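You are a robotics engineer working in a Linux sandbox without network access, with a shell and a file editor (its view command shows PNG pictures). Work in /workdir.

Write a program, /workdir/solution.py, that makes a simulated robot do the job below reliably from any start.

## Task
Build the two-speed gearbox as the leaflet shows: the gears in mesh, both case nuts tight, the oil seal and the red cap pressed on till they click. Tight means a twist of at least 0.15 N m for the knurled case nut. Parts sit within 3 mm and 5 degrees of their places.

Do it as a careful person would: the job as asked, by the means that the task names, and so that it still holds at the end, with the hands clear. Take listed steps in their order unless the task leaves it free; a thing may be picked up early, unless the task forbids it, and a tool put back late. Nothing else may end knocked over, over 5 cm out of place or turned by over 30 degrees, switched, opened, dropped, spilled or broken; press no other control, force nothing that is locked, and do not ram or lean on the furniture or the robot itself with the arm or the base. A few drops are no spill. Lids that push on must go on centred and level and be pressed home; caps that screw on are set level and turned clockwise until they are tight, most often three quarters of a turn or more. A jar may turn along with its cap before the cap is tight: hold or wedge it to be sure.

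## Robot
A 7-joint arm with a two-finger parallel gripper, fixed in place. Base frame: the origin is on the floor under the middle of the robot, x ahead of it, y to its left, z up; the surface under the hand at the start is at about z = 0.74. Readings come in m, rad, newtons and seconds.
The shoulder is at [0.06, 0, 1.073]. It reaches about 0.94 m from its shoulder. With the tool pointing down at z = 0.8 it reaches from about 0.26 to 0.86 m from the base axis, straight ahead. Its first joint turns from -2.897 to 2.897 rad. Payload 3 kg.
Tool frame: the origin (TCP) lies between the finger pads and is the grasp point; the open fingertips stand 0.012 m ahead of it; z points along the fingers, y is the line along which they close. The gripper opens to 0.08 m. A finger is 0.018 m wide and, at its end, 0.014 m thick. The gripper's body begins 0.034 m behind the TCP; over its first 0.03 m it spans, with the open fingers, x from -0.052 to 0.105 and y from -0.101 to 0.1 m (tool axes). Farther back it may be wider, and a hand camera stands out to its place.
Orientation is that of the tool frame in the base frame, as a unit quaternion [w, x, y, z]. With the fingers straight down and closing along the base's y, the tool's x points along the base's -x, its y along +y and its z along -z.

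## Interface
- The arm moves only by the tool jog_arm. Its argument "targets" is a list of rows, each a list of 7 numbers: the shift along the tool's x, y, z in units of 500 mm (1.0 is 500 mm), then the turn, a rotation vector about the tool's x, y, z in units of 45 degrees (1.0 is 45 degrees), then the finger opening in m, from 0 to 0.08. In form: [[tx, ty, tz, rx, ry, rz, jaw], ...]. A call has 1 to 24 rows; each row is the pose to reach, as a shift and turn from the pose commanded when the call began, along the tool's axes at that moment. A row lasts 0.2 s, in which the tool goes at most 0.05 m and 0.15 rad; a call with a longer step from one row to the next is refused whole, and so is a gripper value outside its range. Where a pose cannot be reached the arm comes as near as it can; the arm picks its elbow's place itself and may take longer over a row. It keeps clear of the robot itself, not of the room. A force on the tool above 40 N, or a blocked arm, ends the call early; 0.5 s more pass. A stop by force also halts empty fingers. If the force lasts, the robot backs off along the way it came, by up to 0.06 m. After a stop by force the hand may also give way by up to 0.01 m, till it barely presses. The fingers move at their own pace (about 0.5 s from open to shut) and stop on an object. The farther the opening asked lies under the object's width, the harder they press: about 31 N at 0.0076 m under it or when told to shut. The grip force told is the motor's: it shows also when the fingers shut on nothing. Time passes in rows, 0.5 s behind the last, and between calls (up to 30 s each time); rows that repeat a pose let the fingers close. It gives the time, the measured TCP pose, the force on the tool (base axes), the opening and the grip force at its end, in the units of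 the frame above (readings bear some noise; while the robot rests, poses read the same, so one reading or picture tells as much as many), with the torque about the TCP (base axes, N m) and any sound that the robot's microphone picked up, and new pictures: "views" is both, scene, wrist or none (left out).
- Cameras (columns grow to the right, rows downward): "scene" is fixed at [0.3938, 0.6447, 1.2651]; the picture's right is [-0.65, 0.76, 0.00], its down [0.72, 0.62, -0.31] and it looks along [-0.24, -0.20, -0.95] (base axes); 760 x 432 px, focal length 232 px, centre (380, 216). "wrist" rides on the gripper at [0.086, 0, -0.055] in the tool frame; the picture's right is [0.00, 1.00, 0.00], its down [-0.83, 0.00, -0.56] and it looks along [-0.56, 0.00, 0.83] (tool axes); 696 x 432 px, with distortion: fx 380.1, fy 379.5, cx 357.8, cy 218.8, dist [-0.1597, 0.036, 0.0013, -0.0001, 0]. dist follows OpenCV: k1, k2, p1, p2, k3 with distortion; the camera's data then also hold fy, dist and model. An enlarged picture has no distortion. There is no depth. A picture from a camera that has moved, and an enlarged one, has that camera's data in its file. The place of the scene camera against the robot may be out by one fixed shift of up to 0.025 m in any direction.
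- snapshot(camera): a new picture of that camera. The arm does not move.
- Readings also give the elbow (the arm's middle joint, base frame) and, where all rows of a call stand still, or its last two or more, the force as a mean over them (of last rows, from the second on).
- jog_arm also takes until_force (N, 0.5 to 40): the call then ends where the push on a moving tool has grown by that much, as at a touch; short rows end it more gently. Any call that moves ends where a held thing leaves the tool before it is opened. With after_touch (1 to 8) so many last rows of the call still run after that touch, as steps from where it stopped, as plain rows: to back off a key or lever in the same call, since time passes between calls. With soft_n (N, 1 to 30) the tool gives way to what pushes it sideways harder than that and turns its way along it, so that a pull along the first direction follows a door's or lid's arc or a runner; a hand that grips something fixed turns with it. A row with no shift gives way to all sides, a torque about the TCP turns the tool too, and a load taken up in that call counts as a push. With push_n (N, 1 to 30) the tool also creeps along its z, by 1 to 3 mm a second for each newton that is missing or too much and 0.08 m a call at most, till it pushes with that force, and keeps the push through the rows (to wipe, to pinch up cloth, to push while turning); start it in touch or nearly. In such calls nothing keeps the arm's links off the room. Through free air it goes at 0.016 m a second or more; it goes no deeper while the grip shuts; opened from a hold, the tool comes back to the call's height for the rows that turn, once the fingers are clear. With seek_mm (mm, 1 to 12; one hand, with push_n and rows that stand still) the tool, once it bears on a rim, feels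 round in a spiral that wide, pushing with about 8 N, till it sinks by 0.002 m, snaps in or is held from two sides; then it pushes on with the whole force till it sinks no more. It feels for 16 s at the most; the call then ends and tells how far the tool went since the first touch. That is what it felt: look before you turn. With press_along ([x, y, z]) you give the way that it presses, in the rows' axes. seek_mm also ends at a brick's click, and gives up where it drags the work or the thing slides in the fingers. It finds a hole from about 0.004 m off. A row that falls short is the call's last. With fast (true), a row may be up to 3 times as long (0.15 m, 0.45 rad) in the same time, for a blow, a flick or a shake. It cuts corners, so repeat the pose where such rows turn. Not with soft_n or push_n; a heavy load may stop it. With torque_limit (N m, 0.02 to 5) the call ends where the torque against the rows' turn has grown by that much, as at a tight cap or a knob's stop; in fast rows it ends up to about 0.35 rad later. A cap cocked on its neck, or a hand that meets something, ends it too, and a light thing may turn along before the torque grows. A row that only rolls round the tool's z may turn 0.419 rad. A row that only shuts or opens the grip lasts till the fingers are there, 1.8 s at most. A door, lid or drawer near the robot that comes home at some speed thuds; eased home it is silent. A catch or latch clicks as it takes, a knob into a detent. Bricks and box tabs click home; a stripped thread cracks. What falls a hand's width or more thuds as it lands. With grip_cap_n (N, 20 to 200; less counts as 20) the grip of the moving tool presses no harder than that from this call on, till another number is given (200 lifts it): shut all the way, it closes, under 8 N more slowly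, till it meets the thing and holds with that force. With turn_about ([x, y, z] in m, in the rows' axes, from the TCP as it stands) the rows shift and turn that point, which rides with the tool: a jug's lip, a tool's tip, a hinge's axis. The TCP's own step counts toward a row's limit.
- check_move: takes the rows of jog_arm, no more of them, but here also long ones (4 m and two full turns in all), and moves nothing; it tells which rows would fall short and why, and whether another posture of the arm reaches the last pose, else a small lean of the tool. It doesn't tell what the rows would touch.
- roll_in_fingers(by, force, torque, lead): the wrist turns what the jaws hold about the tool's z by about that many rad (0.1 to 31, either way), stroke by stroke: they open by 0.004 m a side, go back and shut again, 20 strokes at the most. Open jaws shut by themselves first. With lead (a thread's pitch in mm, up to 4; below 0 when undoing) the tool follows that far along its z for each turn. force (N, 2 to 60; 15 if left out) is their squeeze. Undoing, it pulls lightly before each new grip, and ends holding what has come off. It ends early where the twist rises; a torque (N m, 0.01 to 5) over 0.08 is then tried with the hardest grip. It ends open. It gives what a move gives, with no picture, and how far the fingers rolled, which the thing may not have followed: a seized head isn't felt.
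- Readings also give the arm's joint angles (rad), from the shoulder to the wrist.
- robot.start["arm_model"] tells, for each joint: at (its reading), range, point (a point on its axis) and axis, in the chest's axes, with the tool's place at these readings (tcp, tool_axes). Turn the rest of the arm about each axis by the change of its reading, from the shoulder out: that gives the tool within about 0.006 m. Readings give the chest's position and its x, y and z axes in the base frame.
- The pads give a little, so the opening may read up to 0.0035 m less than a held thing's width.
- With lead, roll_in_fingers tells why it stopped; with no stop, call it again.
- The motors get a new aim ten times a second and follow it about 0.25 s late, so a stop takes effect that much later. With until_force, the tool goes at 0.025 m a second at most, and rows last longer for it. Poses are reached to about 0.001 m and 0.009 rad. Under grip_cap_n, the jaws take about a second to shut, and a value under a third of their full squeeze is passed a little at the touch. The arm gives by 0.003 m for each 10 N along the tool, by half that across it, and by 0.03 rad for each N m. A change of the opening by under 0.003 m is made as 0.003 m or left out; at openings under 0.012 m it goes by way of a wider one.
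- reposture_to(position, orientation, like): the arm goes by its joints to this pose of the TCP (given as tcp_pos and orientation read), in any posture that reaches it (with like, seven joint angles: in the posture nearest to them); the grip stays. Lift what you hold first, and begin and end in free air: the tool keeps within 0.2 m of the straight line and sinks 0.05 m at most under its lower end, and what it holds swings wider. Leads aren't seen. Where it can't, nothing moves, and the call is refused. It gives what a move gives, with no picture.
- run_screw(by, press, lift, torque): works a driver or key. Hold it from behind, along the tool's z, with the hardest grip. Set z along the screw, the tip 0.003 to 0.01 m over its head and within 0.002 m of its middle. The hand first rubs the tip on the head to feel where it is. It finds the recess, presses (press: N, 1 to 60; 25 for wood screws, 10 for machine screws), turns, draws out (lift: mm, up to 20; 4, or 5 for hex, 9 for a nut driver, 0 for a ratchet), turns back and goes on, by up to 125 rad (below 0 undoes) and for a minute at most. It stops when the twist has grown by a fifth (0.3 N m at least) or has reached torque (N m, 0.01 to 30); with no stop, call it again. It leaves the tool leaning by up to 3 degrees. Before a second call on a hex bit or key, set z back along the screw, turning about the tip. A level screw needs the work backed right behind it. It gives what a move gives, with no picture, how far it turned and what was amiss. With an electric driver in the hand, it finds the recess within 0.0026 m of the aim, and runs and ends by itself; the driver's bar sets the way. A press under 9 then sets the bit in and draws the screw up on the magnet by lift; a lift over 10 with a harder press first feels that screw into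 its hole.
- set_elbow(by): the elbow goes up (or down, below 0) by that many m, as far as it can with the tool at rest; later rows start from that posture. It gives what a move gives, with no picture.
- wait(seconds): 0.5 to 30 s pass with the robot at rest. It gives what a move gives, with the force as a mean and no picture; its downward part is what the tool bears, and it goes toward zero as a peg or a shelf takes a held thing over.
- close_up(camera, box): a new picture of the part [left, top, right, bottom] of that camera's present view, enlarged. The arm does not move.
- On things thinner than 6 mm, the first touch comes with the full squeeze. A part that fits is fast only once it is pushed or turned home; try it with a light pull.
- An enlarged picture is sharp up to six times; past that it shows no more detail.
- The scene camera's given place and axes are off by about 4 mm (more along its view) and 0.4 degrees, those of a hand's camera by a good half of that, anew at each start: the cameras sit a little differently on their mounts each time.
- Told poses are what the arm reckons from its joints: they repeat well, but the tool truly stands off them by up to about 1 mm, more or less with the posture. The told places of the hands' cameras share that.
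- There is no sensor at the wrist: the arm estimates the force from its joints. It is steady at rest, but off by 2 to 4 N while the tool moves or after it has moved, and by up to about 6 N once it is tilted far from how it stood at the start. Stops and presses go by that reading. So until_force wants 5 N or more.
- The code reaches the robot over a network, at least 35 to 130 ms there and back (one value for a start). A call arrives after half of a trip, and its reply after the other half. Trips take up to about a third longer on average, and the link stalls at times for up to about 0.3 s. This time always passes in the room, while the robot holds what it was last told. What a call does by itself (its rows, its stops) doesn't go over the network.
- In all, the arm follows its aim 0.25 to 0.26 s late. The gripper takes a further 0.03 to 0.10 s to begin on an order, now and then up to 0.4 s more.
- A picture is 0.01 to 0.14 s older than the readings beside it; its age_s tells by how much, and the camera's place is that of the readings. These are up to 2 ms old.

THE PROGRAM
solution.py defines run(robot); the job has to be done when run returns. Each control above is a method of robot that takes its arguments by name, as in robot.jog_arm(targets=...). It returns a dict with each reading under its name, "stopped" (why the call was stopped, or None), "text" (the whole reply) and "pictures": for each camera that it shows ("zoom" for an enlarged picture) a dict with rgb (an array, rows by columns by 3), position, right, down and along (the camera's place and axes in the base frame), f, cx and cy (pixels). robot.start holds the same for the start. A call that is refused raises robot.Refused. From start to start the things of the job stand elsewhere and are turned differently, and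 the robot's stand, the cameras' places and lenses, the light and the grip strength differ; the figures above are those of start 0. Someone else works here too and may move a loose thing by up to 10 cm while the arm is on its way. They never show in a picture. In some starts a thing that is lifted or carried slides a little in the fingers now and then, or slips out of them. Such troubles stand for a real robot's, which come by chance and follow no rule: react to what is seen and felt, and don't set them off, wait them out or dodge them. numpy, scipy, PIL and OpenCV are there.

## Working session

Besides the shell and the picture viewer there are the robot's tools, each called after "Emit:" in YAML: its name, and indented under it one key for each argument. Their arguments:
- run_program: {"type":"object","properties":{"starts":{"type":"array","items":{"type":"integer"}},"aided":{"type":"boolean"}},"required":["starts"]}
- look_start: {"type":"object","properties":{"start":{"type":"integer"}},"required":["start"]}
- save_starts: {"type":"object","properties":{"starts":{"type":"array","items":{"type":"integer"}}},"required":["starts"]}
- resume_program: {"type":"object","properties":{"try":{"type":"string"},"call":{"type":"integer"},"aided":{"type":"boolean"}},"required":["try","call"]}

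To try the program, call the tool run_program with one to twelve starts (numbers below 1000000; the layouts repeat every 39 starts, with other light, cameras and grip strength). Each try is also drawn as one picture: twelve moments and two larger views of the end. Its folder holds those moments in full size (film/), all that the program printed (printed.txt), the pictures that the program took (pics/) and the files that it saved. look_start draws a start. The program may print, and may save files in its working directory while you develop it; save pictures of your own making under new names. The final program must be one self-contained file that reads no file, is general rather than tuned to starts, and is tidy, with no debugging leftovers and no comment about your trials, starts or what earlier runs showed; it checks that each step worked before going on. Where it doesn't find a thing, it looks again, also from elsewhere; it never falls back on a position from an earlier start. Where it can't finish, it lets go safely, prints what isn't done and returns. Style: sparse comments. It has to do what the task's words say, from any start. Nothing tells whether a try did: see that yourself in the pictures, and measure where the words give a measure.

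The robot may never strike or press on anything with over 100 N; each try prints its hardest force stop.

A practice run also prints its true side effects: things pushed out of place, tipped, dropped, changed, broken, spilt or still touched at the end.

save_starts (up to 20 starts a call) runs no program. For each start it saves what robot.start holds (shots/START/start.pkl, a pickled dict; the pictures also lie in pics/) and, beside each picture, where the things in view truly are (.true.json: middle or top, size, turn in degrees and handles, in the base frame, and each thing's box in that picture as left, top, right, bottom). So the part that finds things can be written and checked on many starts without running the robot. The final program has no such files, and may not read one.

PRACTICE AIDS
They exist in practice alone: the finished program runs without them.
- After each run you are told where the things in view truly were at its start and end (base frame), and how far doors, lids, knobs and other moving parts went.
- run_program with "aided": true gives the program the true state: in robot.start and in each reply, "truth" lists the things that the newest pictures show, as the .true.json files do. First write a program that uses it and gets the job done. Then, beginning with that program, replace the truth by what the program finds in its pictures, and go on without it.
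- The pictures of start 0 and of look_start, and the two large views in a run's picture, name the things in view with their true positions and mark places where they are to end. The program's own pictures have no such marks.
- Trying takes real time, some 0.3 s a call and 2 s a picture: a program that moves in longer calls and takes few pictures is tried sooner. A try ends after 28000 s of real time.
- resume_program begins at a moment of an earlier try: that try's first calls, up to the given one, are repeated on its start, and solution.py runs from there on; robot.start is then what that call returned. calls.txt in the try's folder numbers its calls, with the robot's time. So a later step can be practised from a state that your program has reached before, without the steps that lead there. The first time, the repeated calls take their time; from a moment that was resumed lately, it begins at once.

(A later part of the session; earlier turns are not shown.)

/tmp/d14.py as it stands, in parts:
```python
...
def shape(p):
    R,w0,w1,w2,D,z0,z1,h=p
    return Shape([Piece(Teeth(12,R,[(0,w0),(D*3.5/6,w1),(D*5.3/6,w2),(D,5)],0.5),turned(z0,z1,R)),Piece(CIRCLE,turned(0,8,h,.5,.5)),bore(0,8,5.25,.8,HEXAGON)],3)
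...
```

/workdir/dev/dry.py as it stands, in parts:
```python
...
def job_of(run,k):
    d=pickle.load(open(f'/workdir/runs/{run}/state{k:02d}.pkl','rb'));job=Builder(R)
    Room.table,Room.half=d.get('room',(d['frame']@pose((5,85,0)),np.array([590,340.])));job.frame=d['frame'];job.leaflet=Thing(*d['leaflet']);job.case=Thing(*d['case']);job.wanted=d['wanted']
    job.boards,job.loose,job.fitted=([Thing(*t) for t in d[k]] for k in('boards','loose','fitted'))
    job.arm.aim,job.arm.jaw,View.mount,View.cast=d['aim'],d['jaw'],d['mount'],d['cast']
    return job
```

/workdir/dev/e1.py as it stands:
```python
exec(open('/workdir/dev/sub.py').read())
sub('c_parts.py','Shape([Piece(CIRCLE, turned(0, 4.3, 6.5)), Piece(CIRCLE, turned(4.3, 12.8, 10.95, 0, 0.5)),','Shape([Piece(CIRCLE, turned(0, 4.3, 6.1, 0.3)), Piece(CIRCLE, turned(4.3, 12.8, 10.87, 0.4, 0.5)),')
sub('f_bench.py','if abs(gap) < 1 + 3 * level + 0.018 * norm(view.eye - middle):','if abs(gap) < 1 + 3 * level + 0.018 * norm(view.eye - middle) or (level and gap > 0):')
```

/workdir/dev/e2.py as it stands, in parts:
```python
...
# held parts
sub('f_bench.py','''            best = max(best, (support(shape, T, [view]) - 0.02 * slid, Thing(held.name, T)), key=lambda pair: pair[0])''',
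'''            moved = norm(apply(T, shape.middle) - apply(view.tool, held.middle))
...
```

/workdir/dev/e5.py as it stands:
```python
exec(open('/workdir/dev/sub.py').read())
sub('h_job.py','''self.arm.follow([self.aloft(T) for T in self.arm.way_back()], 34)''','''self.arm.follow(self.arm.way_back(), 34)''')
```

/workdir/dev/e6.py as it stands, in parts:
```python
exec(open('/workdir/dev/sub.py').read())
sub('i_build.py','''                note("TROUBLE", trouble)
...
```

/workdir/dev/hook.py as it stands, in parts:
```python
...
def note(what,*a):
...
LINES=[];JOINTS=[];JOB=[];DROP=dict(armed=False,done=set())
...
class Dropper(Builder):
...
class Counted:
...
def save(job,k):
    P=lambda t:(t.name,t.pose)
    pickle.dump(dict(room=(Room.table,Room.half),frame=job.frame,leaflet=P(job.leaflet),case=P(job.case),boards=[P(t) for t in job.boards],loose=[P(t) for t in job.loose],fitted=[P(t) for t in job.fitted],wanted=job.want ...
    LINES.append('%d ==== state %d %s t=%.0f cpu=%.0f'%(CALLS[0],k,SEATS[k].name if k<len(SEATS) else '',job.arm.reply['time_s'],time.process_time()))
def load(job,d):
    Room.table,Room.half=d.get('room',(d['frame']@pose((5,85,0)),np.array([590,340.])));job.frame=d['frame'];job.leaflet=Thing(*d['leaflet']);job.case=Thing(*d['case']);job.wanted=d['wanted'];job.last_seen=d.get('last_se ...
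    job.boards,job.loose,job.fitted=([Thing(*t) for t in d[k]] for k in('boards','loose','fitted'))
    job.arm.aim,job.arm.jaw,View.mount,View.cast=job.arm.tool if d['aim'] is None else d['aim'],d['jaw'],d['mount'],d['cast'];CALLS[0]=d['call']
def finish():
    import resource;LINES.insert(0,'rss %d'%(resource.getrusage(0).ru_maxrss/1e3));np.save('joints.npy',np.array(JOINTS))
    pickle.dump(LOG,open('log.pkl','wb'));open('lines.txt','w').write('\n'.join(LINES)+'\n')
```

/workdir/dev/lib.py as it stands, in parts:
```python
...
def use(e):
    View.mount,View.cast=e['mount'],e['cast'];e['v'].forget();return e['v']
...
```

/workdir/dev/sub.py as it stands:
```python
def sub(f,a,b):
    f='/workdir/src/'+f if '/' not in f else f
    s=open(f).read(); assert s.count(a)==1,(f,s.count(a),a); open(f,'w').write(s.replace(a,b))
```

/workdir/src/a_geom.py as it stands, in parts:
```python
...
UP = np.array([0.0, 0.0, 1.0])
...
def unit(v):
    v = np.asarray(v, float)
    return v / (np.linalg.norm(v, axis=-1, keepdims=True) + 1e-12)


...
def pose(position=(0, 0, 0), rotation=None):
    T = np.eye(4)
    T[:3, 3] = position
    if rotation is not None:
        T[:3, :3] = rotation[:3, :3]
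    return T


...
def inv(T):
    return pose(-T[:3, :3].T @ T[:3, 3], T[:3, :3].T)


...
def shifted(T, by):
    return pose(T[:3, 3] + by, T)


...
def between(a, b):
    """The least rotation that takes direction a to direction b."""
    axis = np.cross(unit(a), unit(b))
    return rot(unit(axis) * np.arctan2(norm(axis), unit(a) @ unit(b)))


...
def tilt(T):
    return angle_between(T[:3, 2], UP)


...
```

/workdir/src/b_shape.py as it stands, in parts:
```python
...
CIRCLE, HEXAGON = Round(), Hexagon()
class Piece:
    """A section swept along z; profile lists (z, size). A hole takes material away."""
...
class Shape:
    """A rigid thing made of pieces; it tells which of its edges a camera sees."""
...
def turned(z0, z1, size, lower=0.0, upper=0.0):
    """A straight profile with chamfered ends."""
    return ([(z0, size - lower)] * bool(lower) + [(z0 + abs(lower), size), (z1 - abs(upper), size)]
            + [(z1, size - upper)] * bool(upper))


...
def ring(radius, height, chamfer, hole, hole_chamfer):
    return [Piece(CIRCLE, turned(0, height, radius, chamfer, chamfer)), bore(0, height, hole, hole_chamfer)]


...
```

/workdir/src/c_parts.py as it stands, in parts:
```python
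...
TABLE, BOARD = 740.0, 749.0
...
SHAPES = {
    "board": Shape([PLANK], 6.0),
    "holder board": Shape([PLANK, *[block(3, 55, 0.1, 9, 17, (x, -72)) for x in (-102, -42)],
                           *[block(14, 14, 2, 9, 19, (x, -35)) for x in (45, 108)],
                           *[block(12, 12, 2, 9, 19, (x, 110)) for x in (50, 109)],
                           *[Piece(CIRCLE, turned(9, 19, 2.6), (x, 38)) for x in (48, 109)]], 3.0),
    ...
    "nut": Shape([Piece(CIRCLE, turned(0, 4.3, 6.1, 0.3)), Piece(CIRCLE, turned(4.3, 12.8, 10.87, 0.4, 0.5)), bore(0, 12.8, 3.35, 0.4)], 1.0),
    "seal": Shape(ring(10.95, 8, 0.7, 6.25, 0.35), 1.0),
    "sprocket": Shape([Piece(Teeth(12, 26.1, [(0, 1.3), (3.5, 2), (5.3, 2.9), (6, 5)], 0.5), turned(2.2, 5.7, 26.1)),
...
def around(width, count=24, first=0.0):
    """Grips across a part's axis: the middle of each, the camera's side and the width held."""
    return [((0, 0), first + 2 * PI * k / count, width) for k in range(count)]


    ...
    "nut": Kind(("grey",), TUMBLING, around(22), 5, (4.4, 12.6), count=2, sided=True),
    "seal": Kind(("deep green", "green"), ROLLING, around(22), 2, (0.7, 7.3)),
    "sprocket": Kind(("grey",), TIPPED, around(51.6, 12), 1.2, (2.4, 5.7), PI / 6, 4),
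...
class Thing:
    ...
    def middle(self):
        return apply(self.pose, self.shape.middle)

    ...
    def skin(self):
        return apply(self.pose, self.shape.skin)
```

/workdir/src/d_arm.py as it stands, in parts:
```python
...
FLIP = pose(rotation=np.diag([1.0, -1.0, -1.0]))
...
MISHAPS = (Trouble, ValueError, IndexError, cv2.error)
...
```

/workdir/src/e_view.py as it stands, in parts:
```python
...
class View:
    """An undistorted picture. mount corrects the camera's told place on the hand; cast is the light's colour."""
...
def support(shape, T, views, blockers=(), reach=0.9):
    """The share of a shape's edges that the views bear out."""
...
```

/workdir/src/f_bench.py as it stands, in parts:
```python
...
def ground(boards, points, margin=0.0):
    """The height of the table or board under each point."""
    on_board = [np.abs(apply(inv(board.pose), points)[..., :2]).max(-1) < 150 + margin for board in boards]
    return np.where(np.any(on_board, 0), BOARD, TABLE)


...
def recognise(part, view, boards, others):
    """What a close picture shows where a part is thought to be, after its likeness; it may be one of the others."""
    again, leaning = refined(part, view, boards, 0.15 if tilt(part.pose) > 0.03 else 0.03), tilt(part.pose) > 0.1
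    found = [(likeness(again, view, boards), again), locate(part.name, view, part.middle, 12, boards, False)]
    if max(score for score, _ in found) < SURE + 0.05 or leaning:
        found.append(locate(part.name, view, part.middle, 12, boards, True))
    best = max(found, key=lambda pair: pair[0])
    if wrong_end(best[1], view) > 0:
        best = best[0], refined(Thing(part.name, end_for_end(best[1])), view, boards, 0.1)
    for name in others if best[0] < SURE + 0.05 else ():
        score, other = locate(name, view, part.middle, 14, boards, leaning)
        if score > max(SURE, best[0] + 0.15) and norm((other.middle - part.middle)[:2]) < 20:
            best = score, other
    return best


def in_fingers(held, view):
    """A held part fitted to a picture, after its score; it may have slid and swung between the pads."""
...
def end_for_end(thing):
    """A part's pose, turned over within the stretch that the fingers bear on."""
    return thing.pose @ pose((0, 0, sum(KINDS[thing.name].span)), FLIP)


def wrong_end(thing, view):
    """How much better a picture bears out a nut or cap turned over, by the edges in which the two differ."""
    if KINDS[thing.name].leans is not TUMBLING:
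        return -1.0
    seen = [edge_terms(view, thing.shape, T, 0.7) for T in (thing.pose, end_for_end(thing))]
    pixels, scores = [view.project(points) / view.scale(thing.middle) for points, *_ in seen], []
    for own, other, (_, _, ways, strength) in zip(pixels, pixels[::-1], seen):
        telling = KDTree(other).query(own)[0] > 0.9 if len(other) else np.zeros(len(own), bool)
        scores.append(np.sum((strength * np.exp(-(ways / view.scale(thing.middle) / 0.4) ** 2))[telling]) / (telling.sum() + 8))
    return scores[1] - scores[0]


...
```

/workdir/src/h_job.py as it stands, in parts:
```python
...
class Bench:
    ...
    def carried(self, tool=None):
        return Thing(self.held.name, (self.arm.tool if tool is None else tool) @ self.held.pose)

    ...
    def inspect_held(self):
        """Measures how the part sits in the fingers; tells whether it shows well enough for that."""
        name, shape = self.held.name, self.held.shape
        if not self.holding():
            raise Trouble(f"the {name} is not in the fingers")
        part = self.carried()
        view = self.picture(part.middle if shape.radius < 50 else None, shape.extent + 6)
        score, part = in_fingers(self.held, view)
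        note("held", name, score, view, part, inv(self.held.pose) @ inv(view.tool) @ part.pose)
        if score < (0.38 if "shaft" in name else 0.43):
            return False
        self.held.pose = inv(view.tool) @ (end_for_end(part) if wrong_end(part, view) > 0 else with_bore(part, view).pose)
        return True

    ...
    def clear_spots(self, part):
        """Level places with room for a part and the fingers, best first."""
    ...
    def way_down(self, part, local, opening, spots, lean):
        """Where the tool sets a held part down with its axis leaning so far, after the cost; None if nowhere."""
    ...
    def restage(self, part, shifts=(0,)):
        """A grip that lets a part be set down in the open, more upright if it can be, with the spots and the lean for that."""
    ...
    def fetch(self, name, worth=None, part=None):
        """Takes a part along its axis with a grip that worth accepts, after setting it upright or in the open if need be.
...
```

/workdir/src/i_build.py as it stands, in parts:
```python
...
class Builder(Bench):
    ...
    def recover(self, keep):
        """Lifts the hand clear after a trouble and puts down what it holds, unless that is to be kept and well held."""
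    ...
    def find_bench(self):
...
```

View /workdir/v/m.png

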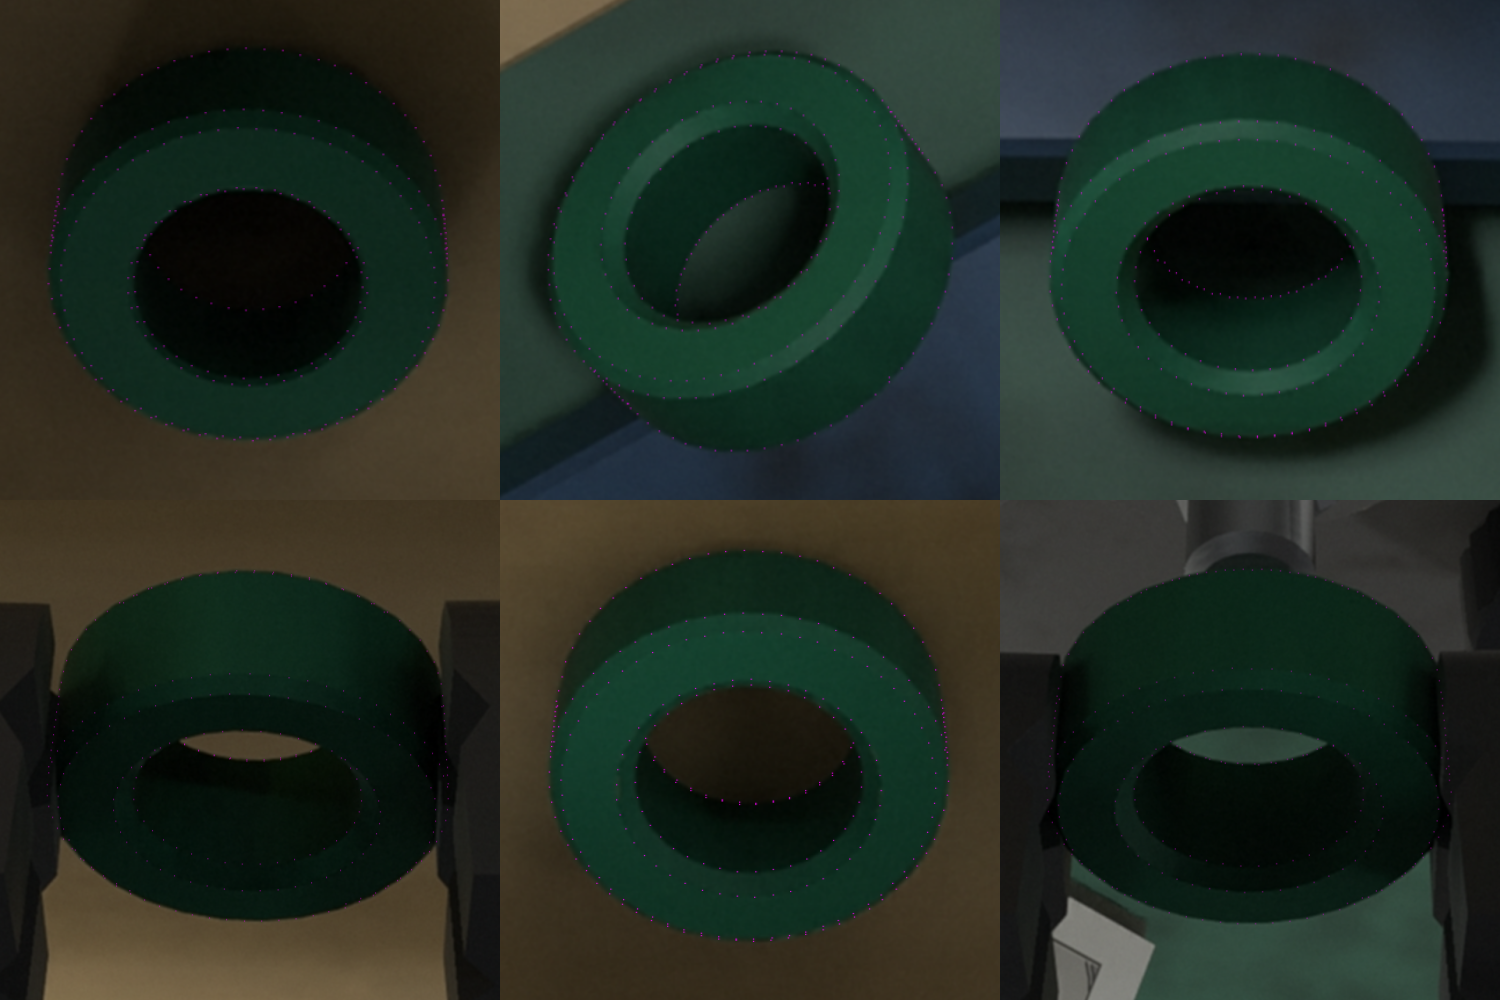

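```bash
cd /workdir; cat > /tmp/p.py <<'E'
exec(open('/workdir/dev/sub.py').read())
sub('c_parts.py','''    "seal": Shape(ring(10.95, 8, 0.7, 6.25, 0.35), 1.0),''','''    "seal": Shape([Piece(CIRCLE, turned(0, 8, 10.95, 0.7, 0.7)), Piece(CIRCLE, turned(0, 8, 6.25, -1, -0.3), hole=True)], 1.0),''')
sub('c_parts.py','''around(22), 2, (0.7, 7.3)),''','''around(22), 2, (0.7, 7.3), sided=True),''')
sub('f_bench.py','''    if wrong_end(best[1], view) > 0:
''','''    if wrong_end(best[1], view) > 0.03 * np.sign(best[1].pose[:3, 2] @ part.pose[:3, 2]):
''')
sub('f_bench.py','''    """How much better a picture bears out a nut or cap turned over, by the edges in which the two differ."""
''','''    """How much better a picture bears out a seal, nut or cap turned over; the seal's ends differ only in the bore's bevel."""
    if thing.name == "seal":
        return support(thing.shape, end_for_end(thing), [view]) - support(thing.shape, thing.pose, [view])
''')
sub('h_job.py','''if wrong_end(part, view) > 0 else''','''if wrong_end(part, view) > 0.03 else''')
E
python3 /tmp/p.py; cat > dev/t_seal3.py <<'E'
exec(open('/workdir/dev/dry.py').read())
L=[e for e in pickle.load(open('v/sided.pkl','rb')) if e['name']=='seal']
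jobs={}
for e in L:
    if e['run'] in('036_start28','037_start20') and e['i']%5: continue
    v=View.__new__(View);v.__dict__.update(e['view']);v.rgb=v.rgb if v.rgb.ndim==3 else cv2.imdecode(v.rgb,1);e['v']=v
    v=use(e);t=Thing('seal',e['pose'])
    if t.pose[2,2]<0: t.pose=end_for_end(t)
    o=[]
    for flip in(0,1):
        p=Thing('seal',end_for_end(t) if flip else t.pose)
        if e['what']=='held':
            s,b=in_fingers(Thing('seal',inv(v.tool)@p.pose),v);w=wrong_end(b,v)
            if w>.03:b.pose=end_for_end(b)
        else:
            g=t.pose[2,3]
            boards=[Thing('gear board',pose((*t.middle[:2],TABLE)))] if g>746 else [Thing('gear board',pose((5000,0,TABLE)))]
            s,b=recognise(p,v,boards,[]);w=wrong_end(b,v)
        o.append('%.2f tilt %3.0f w %.2f'%(s,np.degrees(tilt(b.pose)),w))
    print(e['run'],e['i'],e['what'],'tilt %.0f'%np.degrees(tilt(t.pose)),o,flush=True)
E
cat dev/dry.py; python3 dev/t_seal3.py
```

```text
# dry.py RUN STATE: job object from a saved state
exec(open('/workdir/dev/lib.py').read())
def note(*a): print(*[x for x in a if not isinstance(x,(View,Thing))])
class R: start=pickle.load(open('/workdir/shots/0/start.pkl','rb'))
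def job_of(run,k):
    d=pickle.load(open(f'/workdir/runs/{run}/state{k:02d}.pkl','rb'));job=Builder(R)
    Room.table,Room.half=d.get('room',(d['frame']@pose((5,85,0)),np.array([590,340.])));job.frame=d['frame'];job.leaflet=Thing(*d['leaflet']);job.case=Thing(*d['case']);job.wanted=d['wanted']
    job.boards,job.loose,job.fitted=([Thing(*t) for t in d[k]] for k in('boards','loose','fitted'))
    job.arm.aim,job.arm.jaw,View.mount,View.cast=d['aim'],d['jaw'],d['mount'],d['cast']
    return job
036_start17 123 inspect tilt 0 ['0.84 tilt   0 w -0.15', '0.84 tilt   0 w -0.15']
036_start17 124 held tilt 0 ['0.83 tilt   0 w -0.16', '0.67 tilt   1 w 0.16']
036_start17 125 inspect tilt 0 ['0.83 tilt   0 w -0.14', '0.83 tilt   0 w -0.14']
036_start17 126 held tilt 0 ['0.84 tilt   0 w -0.20', '0.65 tilt   0 w 0.19']
036_start2 133 inspect tilt 0 ['0.84 tilt   0 w -0.15', '0.84 tilt   0 w -0.15']
036_start2 134 held tilt 0 ['0.83 tilt   0 w -0.17', '0.66 tilt   1 w 0.16']
036_start28 120 inspect tilt 0 ['0.82 tilt   0 w -0.12', '0.82 tilt   0 w -0.12']
036_start28 125 inspect tilt 0 ['0.83 tilt   0 w -0.12', '0.83 tilt   0 w -0.12']
036_start28 130 inspect tilt 0 ['0.82 tilt   0 w -0.12', '0.82 tilt   0 w -0.12']
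036_start9 114 inspect tilt 0 ['0.83 tilt   0 w -0.17', '0.82 tilt   0 w -0.16']
036_start9 115 held tilt 1 ['0.84 tilt   1 w -0.21', '0.65 tilt   1 w 0.20']
037_start11 102 inspect tilt 0 ['0.82 tilt   0 w -0.15', '0.82 tilt   0 w -0.15']
037_start11 103 held tilt 0 ['0.85 tilt   0 w -0.20', '0.66 tilt   1 w 0.18']
037_start14 106 inspect tilt 0 ['0.79 tilt   0 w -0.16', '0.79 tilt   0 w -0.17']
037_start14 107 held tilt 1 ['0.83 tilt   0 w -0.19', '0.64 tilt   0 w 0.18']
037_start15 125 inspect tilt 0 ['0.85 tilt   0 w -0.12', '0.85 tilt   0 w -0.12']
037_start15 126 held tilt 1 ['0.87 tilt   1 w -0.12', '0.76 tilt   1 w 0.11']
037_start15 127 inspect tilt 0 ['0.81 tilt   0 w -0.13', '0.81 tilt   0 w -0.12']
037_start15 128 held tilt 1 ['0.85 tilt   1 w -0.14', '0.72 tilt   1 w 0.12']
037_start20 110 inspect tilt 0 ['0.77 tilt   0 w -0.13', '0.77 tilt   0 w -0.13']
037_start20 115 inspect tilt 0 ['0.76 tilt   0 w -0.14', '0.76 tilt   0 w -0.14']
037_start20 120 inspect tilt 0 ['0.77 tilt   0 w -0.13', '0.77 tilt   0 w -0.13']
037_start20 125 inspect tilt 0 ['0.75 tilt   0 w -0.14', '0.75 tilt   0 w -0.14']
037_start28 111 inspect tilt 0 ['0.89 tilt   0 w -0.13', '0.89 tilt   0 w -0.13']
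037_start28 112 held tilt 0 ['0.93 tilt   0 w -0.16', '0.77 tilt   1 w 0.15']
037_start28 113 inspect tilt 0 ['0.82 tilt   0 w -0.15', '0.82 tilt   0 w -0.15']
037_start28 114 held tilt 0 ['0.88 tilt   0 w -0.20', '0.68 tilt   0 w 0.19']
037_start7 122 inspect tilt 0 ['0.80 tilt   0 w -0.11', '0.80 tilt   0 w -0.12']
037_start7 123 held tilt 1 ['0.87 tilt   1 w -0.21', '0.66 tilt   1 w 0.20']
038_start12 180 inspect tilt 0 ['0.83 tilt   0 w -0.15', '0.83 tilt   0 w -0.15']
038_start12 181 held tilt 0 ['0.86 tilt   0 w -0.18', '0.68 tilt   0 w 0.18']
038_start26 161 inspect tilt 0 ['0.86 tilt   0 w -0.11', '0.85 tilt   0 w -0.11']
038_start26 162 held tilt 0 ['0.93 tilt   0 w -0.15', '0.79 tilt   0 w 0.14']
038_start26 163 inspect tilt 0 ['0.81 tilt   0 w -0.15', '0.81 tilt   0 w -0.14']
038_start26 170 inspect tilt 0 ['0.86 tilt   0 w -0.12', '0.85 tilt   0 w -0.11']
038_start26 171 inspect tilt 0 ['0.74 tilt   0 w -0.14', '0.74 tilt   0 w -0.14']
038_start26 172 held tilt 0 ['0.82 tilt   0 w -0.11', '0.70 tilt   0 w 0.11']
038_start26 173 inspect tilt 0 ['0.80 tilt   0 w -0.14', '0.80 tilt   0 w -0.14']
038_start26 174 held tilt 0 ['0.85 tilt   0 w -0.17', '0.69 tilt   0 w 0.16']
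038_start4 184 inspect tilt 34 ['0.77 tilt  35 w -0.09', '0.74 tilt  35 w -0.09']
038_start4 185 inspect tilt 36 ['0.71 tilt  36 w -0.08', '0.68 tilt  35 w -0.10']
038_start4 186 inspect tilt 30 ['0.76 tilt  30 w -0.11', '0.73 tilt  30 w -0.10']
038_start4 187 inspect tilt 30 ['0.70 tilt  29 w -0.09', '0.67 tilt  29 w -0.10']
038_start4 188 inspect tilt 33 ['0.78 tilt  33 w -0.17', '0.75 tilt  33 w -0.18']
038_start4 189 inspect tilt 33 ['0.81 tilt  33 w -0.17', '0.79 tilt  33 w -0.17']
038_start4 190 inspect tilt 22 ['0.69 tilt  22 w -0.10', '0.66 tilt  22 w -0.10']
038_start4 191 inspect tilt 66 ['0.48 tilt  71 w -0.04', '0.52 tilt 110 w 0.01']
038_start4 192 inspect tilt 21 ['0.74 tilt  21 w -0.10', '0.72 tilt  21 w -0.10']
038_start4 193 inspect tilt 0 ['0.69 tilt   0 w -0.10', '0.69 tilt   0 w -0.10']
038_start4 194 inspect tilt 82 ['0.15 tilt  62 w -0.01', '0.15 tilt 113 w -0.03']
038_start4 195 inspect tilt 0 ['0.71 tilt   0 w -0.09', '0.71 tilt   0 w -0.09']
038_start4 196 inspect tilt 82 ['0.13 tilt  61 w -0.01', '0.13 tilt 113 w 0.00']
038_start4 197 inspect tilt 0 ['0.70 tilt   0 w -0.09', '0.70 tilt   0 w -0.09']
038_start4 198 inspect tilt 83 ['0.13 tilt  60 w -0.01', '0.13 tilt 117 w -0.00']
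038_start4 199 inspect tilt 0 ['0.72 tilt   0 w -0.09', '0.72 tilt   0 w -0.09']
038_start4 200 inspect tilt 83 ['0.14 tilt  61 w -0.02', '0.14 tilt 115 w -0.01']
038_start4 207 inspect tilt 0 ['0.83 tilt   0 w -0.11', '0.83 tilt   0 w -0.11']
038_start4 208 inspect tilt 0 ['0.80 tilt   0 w -0.11', '0.80 tilt   0 w -0.11']
038_start4 209 inspect tilt 0 ['0.79 tilt   0 w -0.10', '0.79 tilt   0 w -0.10']
038_start4 210 inspect tilt 0 ['0.80 tilt   0 w -0.11', '0.80 tilt   0 w -0.11']
038_start4 211 inspect tilt 0 ['0.81 tilt   0 w -0.11', '0.80 tilt   0 w -0.11']
038_start4 212 inspect tilt 0 ['0.80 tilt   0 w -0.11', '0.80 tilt   0 w -0.11']
038_start4 213 inspect tilt 0 ['0.80 tilt   0 w -0.10', '0.80 tilt   0 w -0.10']
```

```bash
cd /workdir; cat > dev/t_flip2.py <<'E'
exec(open('/workdir/dev/dry.py').read())
rng=np.random.default_rng(int(sys.argv[1]))
for run,k in [('036_start18',0),('038_start4',16),('037_start14',15),('037_start7',15),('038_start26',15),('037_start15',15),('038_start12',15),('037_start11',15)][int(sys.argv[1])::2]:
    job=job_of(run,k)
    t=next(t for t in job.loose if t.name=='seal');old=t.pose
    for n in range(2):
        o=[]
        m=t.middle if n==0 else job.clear_spots(t)[rng.integers(3)]
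        t.pose=pose((*m[:2],ground(job.boards,m)+t.shape.height),FLIP)
        for step in range(4):
            t0=time.time();plan=job.restage(t)
            if not plan: o.append(None);break
            g,(spots,lean)=plan
            way=job.way_down(t,g.local,g.opening,spots,lean)
            tool0=t.pose@g.local
            t.pose=way[1]@inv(g.local);fall=t.skin[:,2].min()-BOARD
            o.append('lean %.2f tool %.0f>%.0f fall %.1f grip z %.1f (%ds)'%(lean,np.degrees(tilt(tool0@FLIP)),np.degrees(tilt(way[1]@FLIP)),fall,g.local[2,3],time.time()-t0))
            ax=t.pose[:3,2];goal=UP if lean<.6 else unit(ax*(1,1,0))
            mm=t.middle;t.pose=pose(mm,between(ax,goal))@shifted(t.pose,-mm);t.pose=shifted(t.pose,(BOARD-t.skin[:,2].min())*UP)
            if lean<.6:break
        t.pose=old;print(run,n,o,flush=True)
E
(python3 dev/t_flip2.py 0 > /tmp/a0 2>&1 &  python3 dev/t_flip2.py 1 > /tmp/a1 2>&1; wait); cat /tmp/a0 /tmp/a1
```

```text
036_start18 0 [None]
036_start18 1 ['lean 1.77 tool 45>34 fall 2.5 grip z -6.8 (8s)', 'lean 0.40 tool 50>17 fall 3.5 grip z 6.3 (7s)']
037_start14 0 ['lean 1.77 tool 30>49 fall 2.2 grip z -6.9 (13s)', 'lean 0.40 tool 50>17 fall 3.5 grip z 6.3 (8s)']
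037_start14 1 ['lean 1.77 tool 30>49 fall 2.2 grip z -6.9 (8s)', 'lean 0.40 tool 50>17 fall 3.5 grip z 6.3 (7s)']
038_start26 0 [None]
038_start26 1 ['lean 1.77 tool 30>49 fall 2.2 grip z -6.9 (6s)', 'lean 0.40 tool 50>17 fall 3.5 grip z 6.3 (6s)']
038_start12 0 ['lean 1.77 tool 30>49 fall 2.2 grip z -6.9 (7s)', 'lean 0.40 tool 45>22 fall 3.8 grip z 6.3 (4s)']
038_start12 1 ['lean 1.77 tool 30>49 fall 2.2 grip z -6.9 (6s)', 'lean 0.40 tool 45>22 fall 3.8 grip z 6.3 (4s)']
038_start4 0 [None]
038_start4 1 ['lean 1.77 tool 30>49 fall 2.2 grip z -6.9 (10s)', 'lean 0.40 tool 45>22 fall 0.9 grip z 6.3 (4s)']
037_start7 0 ['lean 1.77 tool 35>44 fall 2.2 grip z -8.1 (4s)', 'lean 0.40 tool 45>22 fall 3.8 grip z 6.3 (4s)']
037_start7 1 ['lean 1.77 tool 35>44 fall 2.2 grip z -8.1 (6s)', 'lean 0.40 tool 45>22 fall 3.8 grip z 6.3 (4s)']
037_start15 0 ['lean 1.77 tool 35>44 fall 2.2 grip z -8.1 (0s)', 'lean 0.40 tool 45>22 fall 0.9 grip z 6.3 (4s)']
037_start15 1 ['lean 1.77 tool 30>49 fall 2.2 grip z -6.9 (6s)', 'lean 0.40 tool 45>22 fall 0.9 grip z 6.3 (3s)']
037_start11 0 ['lean 1.77 tool 30>49 fall 2.2 grip z -6.9 (6s)', 'lean 0.40 tool 55>12 fall 2.2 grip z 6.3 (7s)']
037_start11 1 ['lean 1.77 tool 30>49 fall 2.2 grip z -6.9 (6s)', 'lean 0.40 tool 55>12 fall 2.2 grip z 6.3 (7s)']
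```

```bash
cd /workdir; cat src/g_plan.py; cat mk.py; ls dev; cat dev/main3.py; cat dev/main1.py; cat dev/l.sh
```

```text
# ---------------------------------------------------------------- room for the hand

@functools.cache
def hand_boxes(opening):
    """The hand as boxes in the tool frame: their low and high corners, and points all over them."""
    half = opening / 2
    finger = [((-9, half, -2), (9, half + 14.5, TIP)), ((-10, half + 1, -14), (10, half + 20, -2)), ((-10.5, half + 2, -34), (10.5, half + 27, -14))]
    boxes = finger + [((a[0], -b[1], a[2]), (b[0], -a[1], b[2])) for a, b in finger] + [
        ((-19, -101, -100), (19, 101, -34)), ((-52, -22, -100), (-19, 22, -45.5)), ((19, -17, -100), (70, 17, -68)),
        ((70, -17, -100), (102.7, 17, -57)), ((84, -17, -57), (95, 17, -50)), ((-55, -55, -260), (55, 55, -100))]
    low, high = np.array(boxes, float).transpose(1, 0, 2)
    shares = np.array(list(itertools.product((0, 0.5, 1), (0, 0.5, 1), (0, 1))))
    return low, high, (low[:, None] + shares * (high - low)[:, None]).reshape(-1, 3)


def clearance(tool, opening, things, most=6.0):
    """The least gap between the hand or the wrist and the things, up to most."""
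    low, high, corners = hand_boxes(round(opening))
    wrist = wrist_centre(tool) - WRIST_DEPTH * UP
    for thing in things:
        if thing.middle[2] + thing.shape.extent > wrist[2]:
            way = thing.skin - wrist
            most = np.maximum(np.hypot(way[:, 0], way[:, 1]) - WRIST_RADIUS, -way[:, 2]).min(initial=most)
        relative = inv(tool) @ thing.pose
        middle = apply(relative, thing.shape.middle)
        if thing.name != "leaflet" and np.maximum(low - middle, middle - high).max(1).min() > thing.shape.extent + most:
            continue
        if thing.shape.solid(apply(inv(relative), corners), -4.0 if thing.name == "leaflet" else 1.0 * ("board" in thing.name)).any():
            return -1.0
        points = apply(relative, thing.shape.skin)
        points = points[(points[:, 2] < TIP + most) & (np.abs(points[:, :2]).max(1) < 110), None]
        most = np.maximum(low - points, points - high).max(-1).min(initial=most)
    return most


def headroom(tool, opening, boards):
    """The height of the hand's lowest point over the table or a board."""
    corners = apply(tool, hand_boxes(round(opening))[2])
    return float((corners[:, 2] - ground(boards, corners, 1.5)).min())


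@dataclass
class Grip:
    """A tool pose in a part's frame, with the width held and the opening on the way there."""
    local: np.ndarray
    width: float
    opening: float
    cost: float


def bearing_length(local, kind, at):
    """How much of the part's side lies on the finger pads."""
    heights = np.linspace(*kind.span, 41)
    line = apply(inv(local), np.c_[np.tile(at, (41, 1)), heights])
    return np.ptp(heights) * np.mean((np.abs(line[:, 0]) < 8.8) & (line[:, 2] < TIP - 0.3) & (line[:, 2] > -7))


def grips_on(part, boards, pitches, heights, shifts=(0,)):
    """Grips that the arm reaches; pitches are against the part's axis. Where there is little to hold, the fingertips touch the ground."""
    kind = KINDS[part.name]
    for (at, yaw, width), pitch, height, shift in itertools.product(kind.grips, pitches, heights, shifts):
        tool = part.pose @ hand((*at, height), yaw, pitch) @ pose((shift, 0, 0))
        if tool[2, 2] > -0.55 or abs(tool[2, 1]) > 0.45 or not reachable(tool):
            continue
        room = headroom(tool, width + 8, boards)
        for floor_gap in (1.1, 0.0):
            lift = max(0.0, floor_gap - room)
            local = inv(part.pose) @ shifted(tool, lift * UP)
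            length = bearing_length(local, kind, at)
            if length >= 5 or room > 1.1:
                break
        if length >= min(3.0, 0.6 * np.ptp(kind.span)) and abs(apply(inv(local), (*at, height))[1]) < 1.2:
            strain = max(0.0, norm(wrist_centre(tool) - SHOULDER) - 700)
            yield Grip(local, width, width, 0.15 * lift + 3 * abs(tool[2, 1]) + 4 / min(length, 8) + 0.4 * strain)


def with_opening(grip, part, things, boards):
    """The grip with the widest opening that is clear on the way down, or None."""
    tool = part.pose @ grip.local
    floor_gap = min(1.1, headroom(tool, grip.width + 8, boards))
    for spare in (12, 8, 5):
        opening = min(80.0, grip.width + spare)
        gap = min(clearance(tool @ pose((0, 0, -back)), opening, things) for back in (0, 25))
        if gap > 1.0 and headroom(tool, opening, boards) > floor_gap - 0.5 and clearance(tool, opening, [part]) > 0.3:
            return Grip(grip.local, grip.width, opening, grip.cost + 0.25 * (6 - gap) + 0.06 * (12 - spare))
    return None


# [DROPS=0,1,2 SPAN=.1,1] mk.py main LAST [state]
import sys,glob,pickle,os
main,last=sys.argv[1],int(sys.argv[2]);state=open(sys.argv[3],'rb').read() if len(sys.argv)>3 else None
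if state: print('resume at call',pickle.loads(state)['call'])
extra='DROPS=[%s]\nSPAN=(%s)\n'%(os.environ.get('DROPS',''),os.environ.get('SPAN','.1,1'))
open('solution.py','w').write(''.join(open(f).read() for f in sorted(glob.glob('src/*.py')))+open('dev/hook.py').read()+extra+f'STATE={state!r}\nLAST={last}\n'+open(f'dev/{main}.py').read())
absent.py
base0.py
c0.py
cal.pkl
case0.pkl
case1.pkl
collect1.py
dry.py
e1.py
e2.py
e3.py
e4.py
e5.py
e6.py
exp.py
final.py
fitcase.py
fitparts.py
hook.py
l.sh
last.sh
lib.py
lint.py
main1.py
main2.py
main3.py
mkstate.py
nut.py
odd.py
ortho_all.py
probe.py
rects.py
scene_az.py
see.py
shapefit.py
show.py
slips.py
stitch.py
sub.py
survey0.pkl
survey1.pkl
t.sh
t_bias.py
t_cham.py
t_crops.py
t_down.py
t_down2.py
t_first.py
t_flip.py
t_flip2.py
t_hem.py
t_lying.py
t_map.py
t_nut.py
t_seal.py
t_seal2.py
t_seal3.py
t_sealz.py
t_seats.py
t_side.py
t_survey.py
t_table.py
tables.py
tune.py
vis0.py
world0.pkl
world1.pkl
world2.pkl
world9.pkl
def run(robot):
    arm=Arm(robot);arm.jaw=14.5;z=arm.tool[2,3];touch=shifted(arm.aim,-2*UP)
    print(z,robot.start['text'][:100])
    for depth in np.arange(4,30,4):
        ok=arm.follow([shifted(touch,-depth*UP)],2,pressing=True)
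        print(depth,round(arm.tool[2,3]-z,2),arm.reply['ft_force'],arm.clicked,[l[:330] for l in arm.reply['text'].splitlines() if 'heard' in l or 'stopped' in l or 'sound' in l])
        if not ok: break
    arm.follow([shifted(touch,25*UP)],8);print(arm.reply['text'][:400],list(arm.reply))
def run(robot):
    import traceback
    job=Dropper(Counted(robot));k0=0;JOB.append(job)
    try:
        if STATE: d=pickle.loads(STATE);load(job,d);k0=d['k']
        else:
            job.find_bench();save(job,0);LINES.append('hemmed %s'%[(t.name,round(job.from_case(t.middle)),round(np.degrees(tilt(t.pose)))) for t in job.loose if job.hemmed(t)])
            if LAST: job.make_room()
        for k in range(k0,LAST):
            save(job,k);job.fit_in(SEATS[k])
        save(job,LAST)
    except Exception: LINES.append(traceback.format_exc()[-900:])
    last=LINES[-1][-100:].strip().splitlines()[-1]
    if LAST==20: job.withdraw()
    finish();print(last,'|',len([l for l in LINES if 'TROUBLE' in l]),'troubles')
#!/bin/bash
# l.sh BATCH START
cut -c1-${W:-120} /workdir/runs/$1_start$2/lines.txt | grep -v '\[jog_arm\] stopped in row [0-9]*: touch$'
```

```bash
cd /workdir; cat dev/hook.py | head -80; cat > dev/main4.py <<'E'
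SHAPES["seal"]=Shape([Piece(CIRCLE, turned(0, 8, 10.95, 0.7, 0.7)), Piece(CIRCLE, turned(0, 8, 6.25, -0.3, -1), hole=True)], 1.0)
def run(robot):
    import traceback
    job=Dropper(Counted(robot));JOB.append(job)
    try:
        job.find_bench();save(job,0)
        for n in range(4):
            try:
                job.fetch("seal",lambda grip:(0,None));job.inspect_held();LINES.append('GOT tilt %.0f'%np.degrees(tilt(job.carried().pose)));break
            except MISHAPS as t:
                note("TROUBLE",t);job.daring=.3*n;job.recover(keep=False)
    except Exception: LINES.append(traceback.format_exc()[-900:])
    last=LINES[-1][-100:].strip().splitlines()[-1]
    finish();print(last,'|',len([l for l in LINES if 'TROUBLE' in l]),'troubles')
E
python3 mk.py main4 0
```

```text
import pickle,time
LOG=[];CALLS=[0]
def note(what,*a):
    out=[]
    for x in a:
        if isinstance(x,(View,Thing)): continue
        if isinstance(x,list) and x and isinstance(x[0],View):
            pickle.dump(dict(views=[pack(v) for v in x],name=a[0],gearbox=[(t.name,t.pose) for t in JOB[0].gearbox()],mount=View.mount,cast=View.cast),open('rummage%d.pkl'%CALLS[0],'wb'))
            out.append('%s tilt %.0f'%(np.round(apply(inv(JOB[0].case.pose),a[-1].middle),1),np.degrees(tilt(a[-1].pose))) if a[-1] else 'none');continue
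        if isinstance(x,Exception) and not isinstance(x,Trouble):
            import traceback;out.append('BUG '+''.join(traceback.format_exception(x))[-500:]);continue
        if isinstance(x,list) and x and isinstance(x[0],float): out.append(' '.join('%.2f'%u for u in x));continue
        if isinstance(x,np.ndarray) and x.shape==(4,4): out.append('%s %s'%(" ".join("%.2f"%u for u in x[:3,3]),"| "+" ".join("%.1f"%u for u in np.degrees(rotvec(x)))))
        elif isinstance(x,(float,np.floating)): out.append('%.2f'%x)
        else: out.append(str(x))
    v=[x for x in a if isinstance(x,View)];t=[x for x in a if isinstance(x,Thing)]
    if v and t:
        if what=='inspect': out.append('%s tilt %.0f'%(np.round(t[0].middle,1),np.degrees(tilt(t[0].pose))))
        w=copy.copy(v[0]);w.rgb=cv2.imencode('.jpg',w.rgb,[1,97])[1];w.log=None;w.tensors={};w.tints=None
        LOG.append(dict(what=what,view=w.__dict__,name=t[0].name,pose=t[0].pose.copy(),mount=View.mount.copy(),cast=View.cast.copy(),call=CALLS[0],text=' '.join(out)))
    LINES.append('%d %s%s %s'%(CALLS[0],what,'#%d'%(len(LOG)-1) if v else '',' '.join(out)))
LINES=[];JOINTS=[];JOB=[];DROP=dict(armed=False,done=set())
def pack(v):
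    w=copy.copy(v);w.rgb=cv2.imencode('.jpg',w.rgb,[1,97])[1];w.log=None;w.tensors={};w.tints=None;return w.__dict__
class Dropper(Builder):
    def line_up(s,seat):
        key=SEATS.index(seat);DROP['armed']=key in DROPS and key not in DROP['done'];DROP['key']=key
        return super().line_up(seat)
def dropping(r,k):
    rows=[list(x) for x in k['targets']]
    if len(rows)<6: return None
    DROP['armed']=False;DROP['done'].add(DROP['key']);rng=np.random.default_rng([DROP['key'],int(abs(rows[-1][0])*1e6)])
    n=int(np.clip(rng.uniform(*SPAN)*len(rows),1,len(rows)-1));rows=rows[:n+1];rows[-2][6]=rows[-1][6]=min(.08,JOB[0].arm.width/1000+.012)
    r.jog_arm(targets=rows);out=dict(r.jog_arm(targets=[[0]*7]));CALLS[0]+=1
    out['stopped']='EMULATED in row %d of %d: the held thing left the tool'%(n,len(k['targets']));out['text']=out['stopped'];return out
class Counted:
    def __init__(s,r): s.r=r;s.start=r.start;s.Refused=r.Refused
    def __getattr__(s,n):
        f=getattr(s.r,n)
        def g(**k):
            CALLS[0]+=1;r=(n=='jog_arm' and DROP['armed'] and dropping(s.r,k)) or f(**k)
            if 'joint angles' in r: JOINTS.append([CALLS[0]]+list(r['joint angles'])+list(r['tcp_pos'])+list(r['orientation']))
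            x=[l for l in r["text"].splitlines() if any(w in l.lower() for w in("sound","heard","click","thud","crack","reach","slid","left"))];st=str(r.get("stopped")).replace("the force on the tool changed by as much as was asked; the commanded pose now lies on the row's line, as far along as the tool got","touch")
            if x or (r.get('stopped') and n!='check_move'): LINES.append('%d   [%s] %s'%(CALLS[0],n,' | '.join(x+[st])[:260]))
            return r
        return g
def save(job,k):
    P=lambda t:(t.name,t.pose)
    pickle.dump(dict(room=(Room.table,Room.half),frame=job.frame,leaflet=P(job.leaflet),case=P(job.case),boards=[P(t) for t in job.boards],loose=[P(t) for t in job.loose],fitted=[P(t) for t in job.fitted],wanted=job.wanted,aim=job.arm.aim,jaw=job.arm.jaw,mount=View.mount,cast=View.cast,last_seen=job.last_seen,k=k,call=CALLS[0]),open('state%02d.pkl'%k,'wb'))
    LINES.append('%d ==== state %d %s t=%.0f cpu=%.0f'%(CALLS[0],k,SEATS[k].name if k<len(SEATS) else '',job.arm.reply['time_s'],time.process_time()))
def load(job,d):
    Room.table,Room.half=d.get('room',(d['frame']@pose((5,85,0)),np.array([590,340.])));job.frame=d['frame'];job.leaflet=Thing(*d['leaflet']);job.case=Thing(*d['case']);job.wanted=d['wanted'];job.last_seen=d.get('last_seen',{})
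    job.boards,job.loose,job.fitted=([Thing(*t) for t in d[k]] for k in('boards','loose','fitted'))
    job.arm.aim,job.arm.jaw,View.mount,View.cast=job.arm.tool if d['aim'] is None else d['aim'],d['jaw'],d['mount'],d['cast'];CALLS[0]=d['call']
def finish():
    import resource;LINES.insert(0,'rss %d'%(resource.getrusage(0).ru_maxrss/1e3));np.save('joints.npy',np.array(JOINTS))
    pickle.dump(LOG,open('log.pkl','wb'));open('lines.txt','w').write('\n'.join(LINES)+'\n')
```

Emit:
run_program:
  starts: [7,14,26]

```text
start 7: the program ran to its end; ended at 159 s after 79 calls; force stops 0; side effects: gb seal is still touched; picture: runs/050_start7/film.png
truly, at the start (base frame, m): gearbox case middle [0.478, -0.106, 0.787], turned 90.0 degrees; ball bearing middle [0.608, 0.043, 0.754], turned -92.0 degrees; ball bearing middle [0.471, 0.027, 0.753], turned -142.0 degrees; long main shaft middle [0.487, 0.136, 0.791], turned -90.0 degrees; short lay shaft middle [0.668, 0.055, 0.777], turned -1.0 degrees; large gear middle [0.359, -0.269, 0.752], turned -23.0 degrees; small pinion middle [0.64, -0.399, 0.753], turned 159.0 degrees; black selector ring middle [0.596, -0.514, 0.755], turned -94.0 degrees; large brass gear middle [0.51, -0.268, 0.753], turned -90.0 degrees; small brass gear middle [0.359, -0.413, 0.751], turned -39.0 degrees; thrust washer middle [0.51, -0.438, 0.758], turned -90.0 degrees; brass dowel middle [0.373, 0.146, 0.76], turned 129.0 degrees; brass dowel middle [0.662, 0.123, 0.76], turned -88.0 degrees; green case gasket middle [0.45, 0.253, 0.758], turned -90.0 degrees; gearbox cover middle [0.663, 0.262, 0.773], turned 165.0 degrees; chain sprocket middle [0.583, -0.29, 0.753], turned 146.0 degrees
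truly, at the end (base frame, m): gearbox case middle [0.478, -0.106, 0.787], turned 90.0 degrees; ball bearing middle [0.608, 0.043, 0.754], turned -92.0 degrees; ball bearing middle [0.471, 0.027, 0.753], turned -142.0 degrees; long main shaft middle [0.487, 0.136, 0.791], turned -90.0 degrees; short lay shaft middle [0.668, 0.055, 0.777], turned -1.0 degrees; large gear middle [0.359, -0.269, 0.752], turned -22.0 degrees; small pinion middle [0.64, -0.399, 0.753], turned 159.0 degrees; black selector ring middle [0.596, -0.514, 0.755], turned -94.0 degrees; large brass gear middle [0.51, -0.268, 0.753], turned -90.0 degrees; small brass gear middle [0.359, -0.413, 0.751], turned -39.0 degrees; thrust washer middle [0.51, -0.438, 0.758], turned -90.0 degrees; brass dowel middle [0.373, 0.146, 0.76], turned 129.0 degrees; green case gasket middle [0.45, 0.253, 0.758], turned -90.0 degrees; gearbox cover middle [0.663, 0.262, 0.773], turned 165.0 degrees; chain sprocket middle [0.583, -0.29, 0.753], turned 146.0 degrees; knurled case nut middle [0.522, 0.053, 0.755], turned -144.0 degrees
GOT tilt 0 | 0 troubles

start 14: the program ran to its end; ended at 177 s after 78 calls; force stops 0; side effects: gb seal is still touched; picture: runs/050_start14/film.png
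truly, at the start (base frame, m): gearbox case middle [0.623, 0.343, 0.787], turned 61.0 degrees; ball bearing middle [0.269, 0.373, 0.75], turned 31.0 degrees; ball bearing middle [0.395, 0.327, 0.754], turned -45.0 degrees; long main shaft middle [0.398, 0.422, 0.791], turned -45.0 degrees; short lay shaft middle [0.404, 0.48, 0.777], turned 20.0 degrees; large gear middle [0.795, -0.071, 0.753], turned 79.0 degrees; small pinion middle [0.613, 0.048, 0.753], turned 71.0 degrees; black selector ring middle [0.75, 0.053, 0.755], turned 43.0 degrees; bronze spacer middle [0.835, -0.012, 0.755], turned 131.0 degrees; large brass gear middle [0.93, 0.043, 0.751], turned 86.0 degrees; small brass gear middle [0.801, 0.115, 0.753], turned 42.0 degrees; brass dowel middle [0.355, 0.546, 0.76], turned -86.0 degrees; brass dowel middle [0.343, 0.305, 0.751], turned 28.0 degrees; green case gasket middle [0.289, 0.479, 0.758], turned -45.0 degrees; gearbox cover middle [0.464, 0.608, 0.773], turned 132.0 degrees; chain sprocket middle [0.901, 0.188, 0.751], turned 33.0 degrees
truly, at the end (base frame, m): gearbox case middle [0.623, 0.343, 0.787], turned 61.0 degrees; ball bearing middle [0.269, 0.373, 0.75], turned 31.0 degrees; ball bearing middle [0.395, 0.327, 0.754], turned -45.0 degrees; long main shaft middle [0.398, 0.422, 0.791], turned -45.0 degrees; short lay shaft middle [0.404, 0.48, 0.777], turned 20.0 degrees; large gear middle [0.795, -0.071, 0.753], turned 79.0 degrees; small pinion middle [0.613, 0.048, 0.753], turned 71.0 degrees; black selector ring middle [0.75, 0.053, 0.755], turned 43.0 degrees; bronze spacer middle [0.835, -0.012, 0.755], turned 131.0 degrees; large brass gear middle [0.93, 0.043, 0.751], turned 86.0 degrees; small brass gear middle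 [0.801, 0.115, 0.753], turned 42.0 degrees; green case gasket middle [0.289, 0.479, 0.758], turned -45.0 degrees; gearbox cover middle [0.464, 0.608, 0.773], turned 132.0 degrees; chain sprocket middle [0.901, 0.188, 0.751], turned 33.0 degrees; knurled case nut middle [0.438, 0.301, 0.749], turned -117.0 degrees; green oil seal middle [0.651, 0.132, 0.769], turned 135.0 degrees
GOT tilt 0 | 0 troubles

start 26: the program ran to its end; ended at 980 s after 426 calls; force stops 0; side effects: none; picture: runs/050_start26/film.png
truly, at the start (base frame, m): gearbox case middle [0.535, 0.311, 0.787], turned 40.0 degrees; ball bearing middle [0.405, 0.492, 0.754], turned 122.0 degrees; ball bearing middle [0.423, 0.552, 0.754], turned -26.0 degrees; long main shaft middle [0.363, 0.474, 0.791], turned -46.0 degrees; short lay shaft middle [0.414, 0.386, 0.777], turned 114.0 degrees; large gear middle [0.578, 0.127, 0.753], turned -12.0 degrees; small pinion middle [0.609, 0.06, 0.752], turned -52.0 degrees; black selector ring middle [0.688, -0.027, 0.753], turned 90.0 degrees; bronze spacer middle [0.814, 0.163, 0.755], turned -50.0 degrees; large brass gear middle [0.673, 0.089, 0.753], turned 129.0 degrees; small brass gear middle [0.807, 0.025, 0.753], turned 15.0 degrees; thrust washer middle [0.786, 0.087, 0.758], turned -47.0 degrees; brass dowel middle [0.33, 0.466, 0.76], turned -42.0 degrees; green case gasket middle [0.256, 0.533, 0.758], turned -46.0 degrees; gearbox cover middle [0.354, 0.664, 0.773], turned -26.0 degrees; chain sprocket middle [0.771, 0.287, 0.753], turned 44.0 degrees
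truly, at the end (base frame, m): gearbox case middle [0.535, 0.311, 0.787], turned 40.0 degrees; ball bearing middle [0.405, 0.492, 0.754], turned 122.0 degrees; ball bearing middle [0.423, 0.552, 0.754], turned -26.0 degrees; long main shaft middle [0.363, 0.474, 0.791], turned -46.0 degrees; short lay shaft middle [0.414, 0.386, 0.777], turned 114.0 degrees; large gear middle [0.578, 0.127, 0.753], turned -12.0 degrees; small pinion middle [0.609, 0.06, 0.752], turned -52.0 degrees; black selector ring middle [0.688, -0.027, 0.753], turned 90.0 degrees; bronze spacer middle [0.814, 0.163, 0.755], turned -50.0 degrees; large brass gear middle [0.673, 0.089, 0.753], turned 129.0 degrees; small brass gear middle [0.807, 0.025, 0.753], turned 15.0 degrees; brass dowel middle [0.33, 0.466, 0.76], turned -42.0 degrees; green case gasket middle [0.256, 0.533, 0.758], turned -46.0 degrees; gearbox cover middle [0.354, 0.664, 0.773], turned -26.0 degrees; chain sprocket middle [0.771, 0.287, 0.753], turned 44.0 degrees; knurled case nut middle [0.481, 0.607, 0.755], turned -20.0 degrees
424 TROUBLE the seal could not be taken | 4 troubles
```

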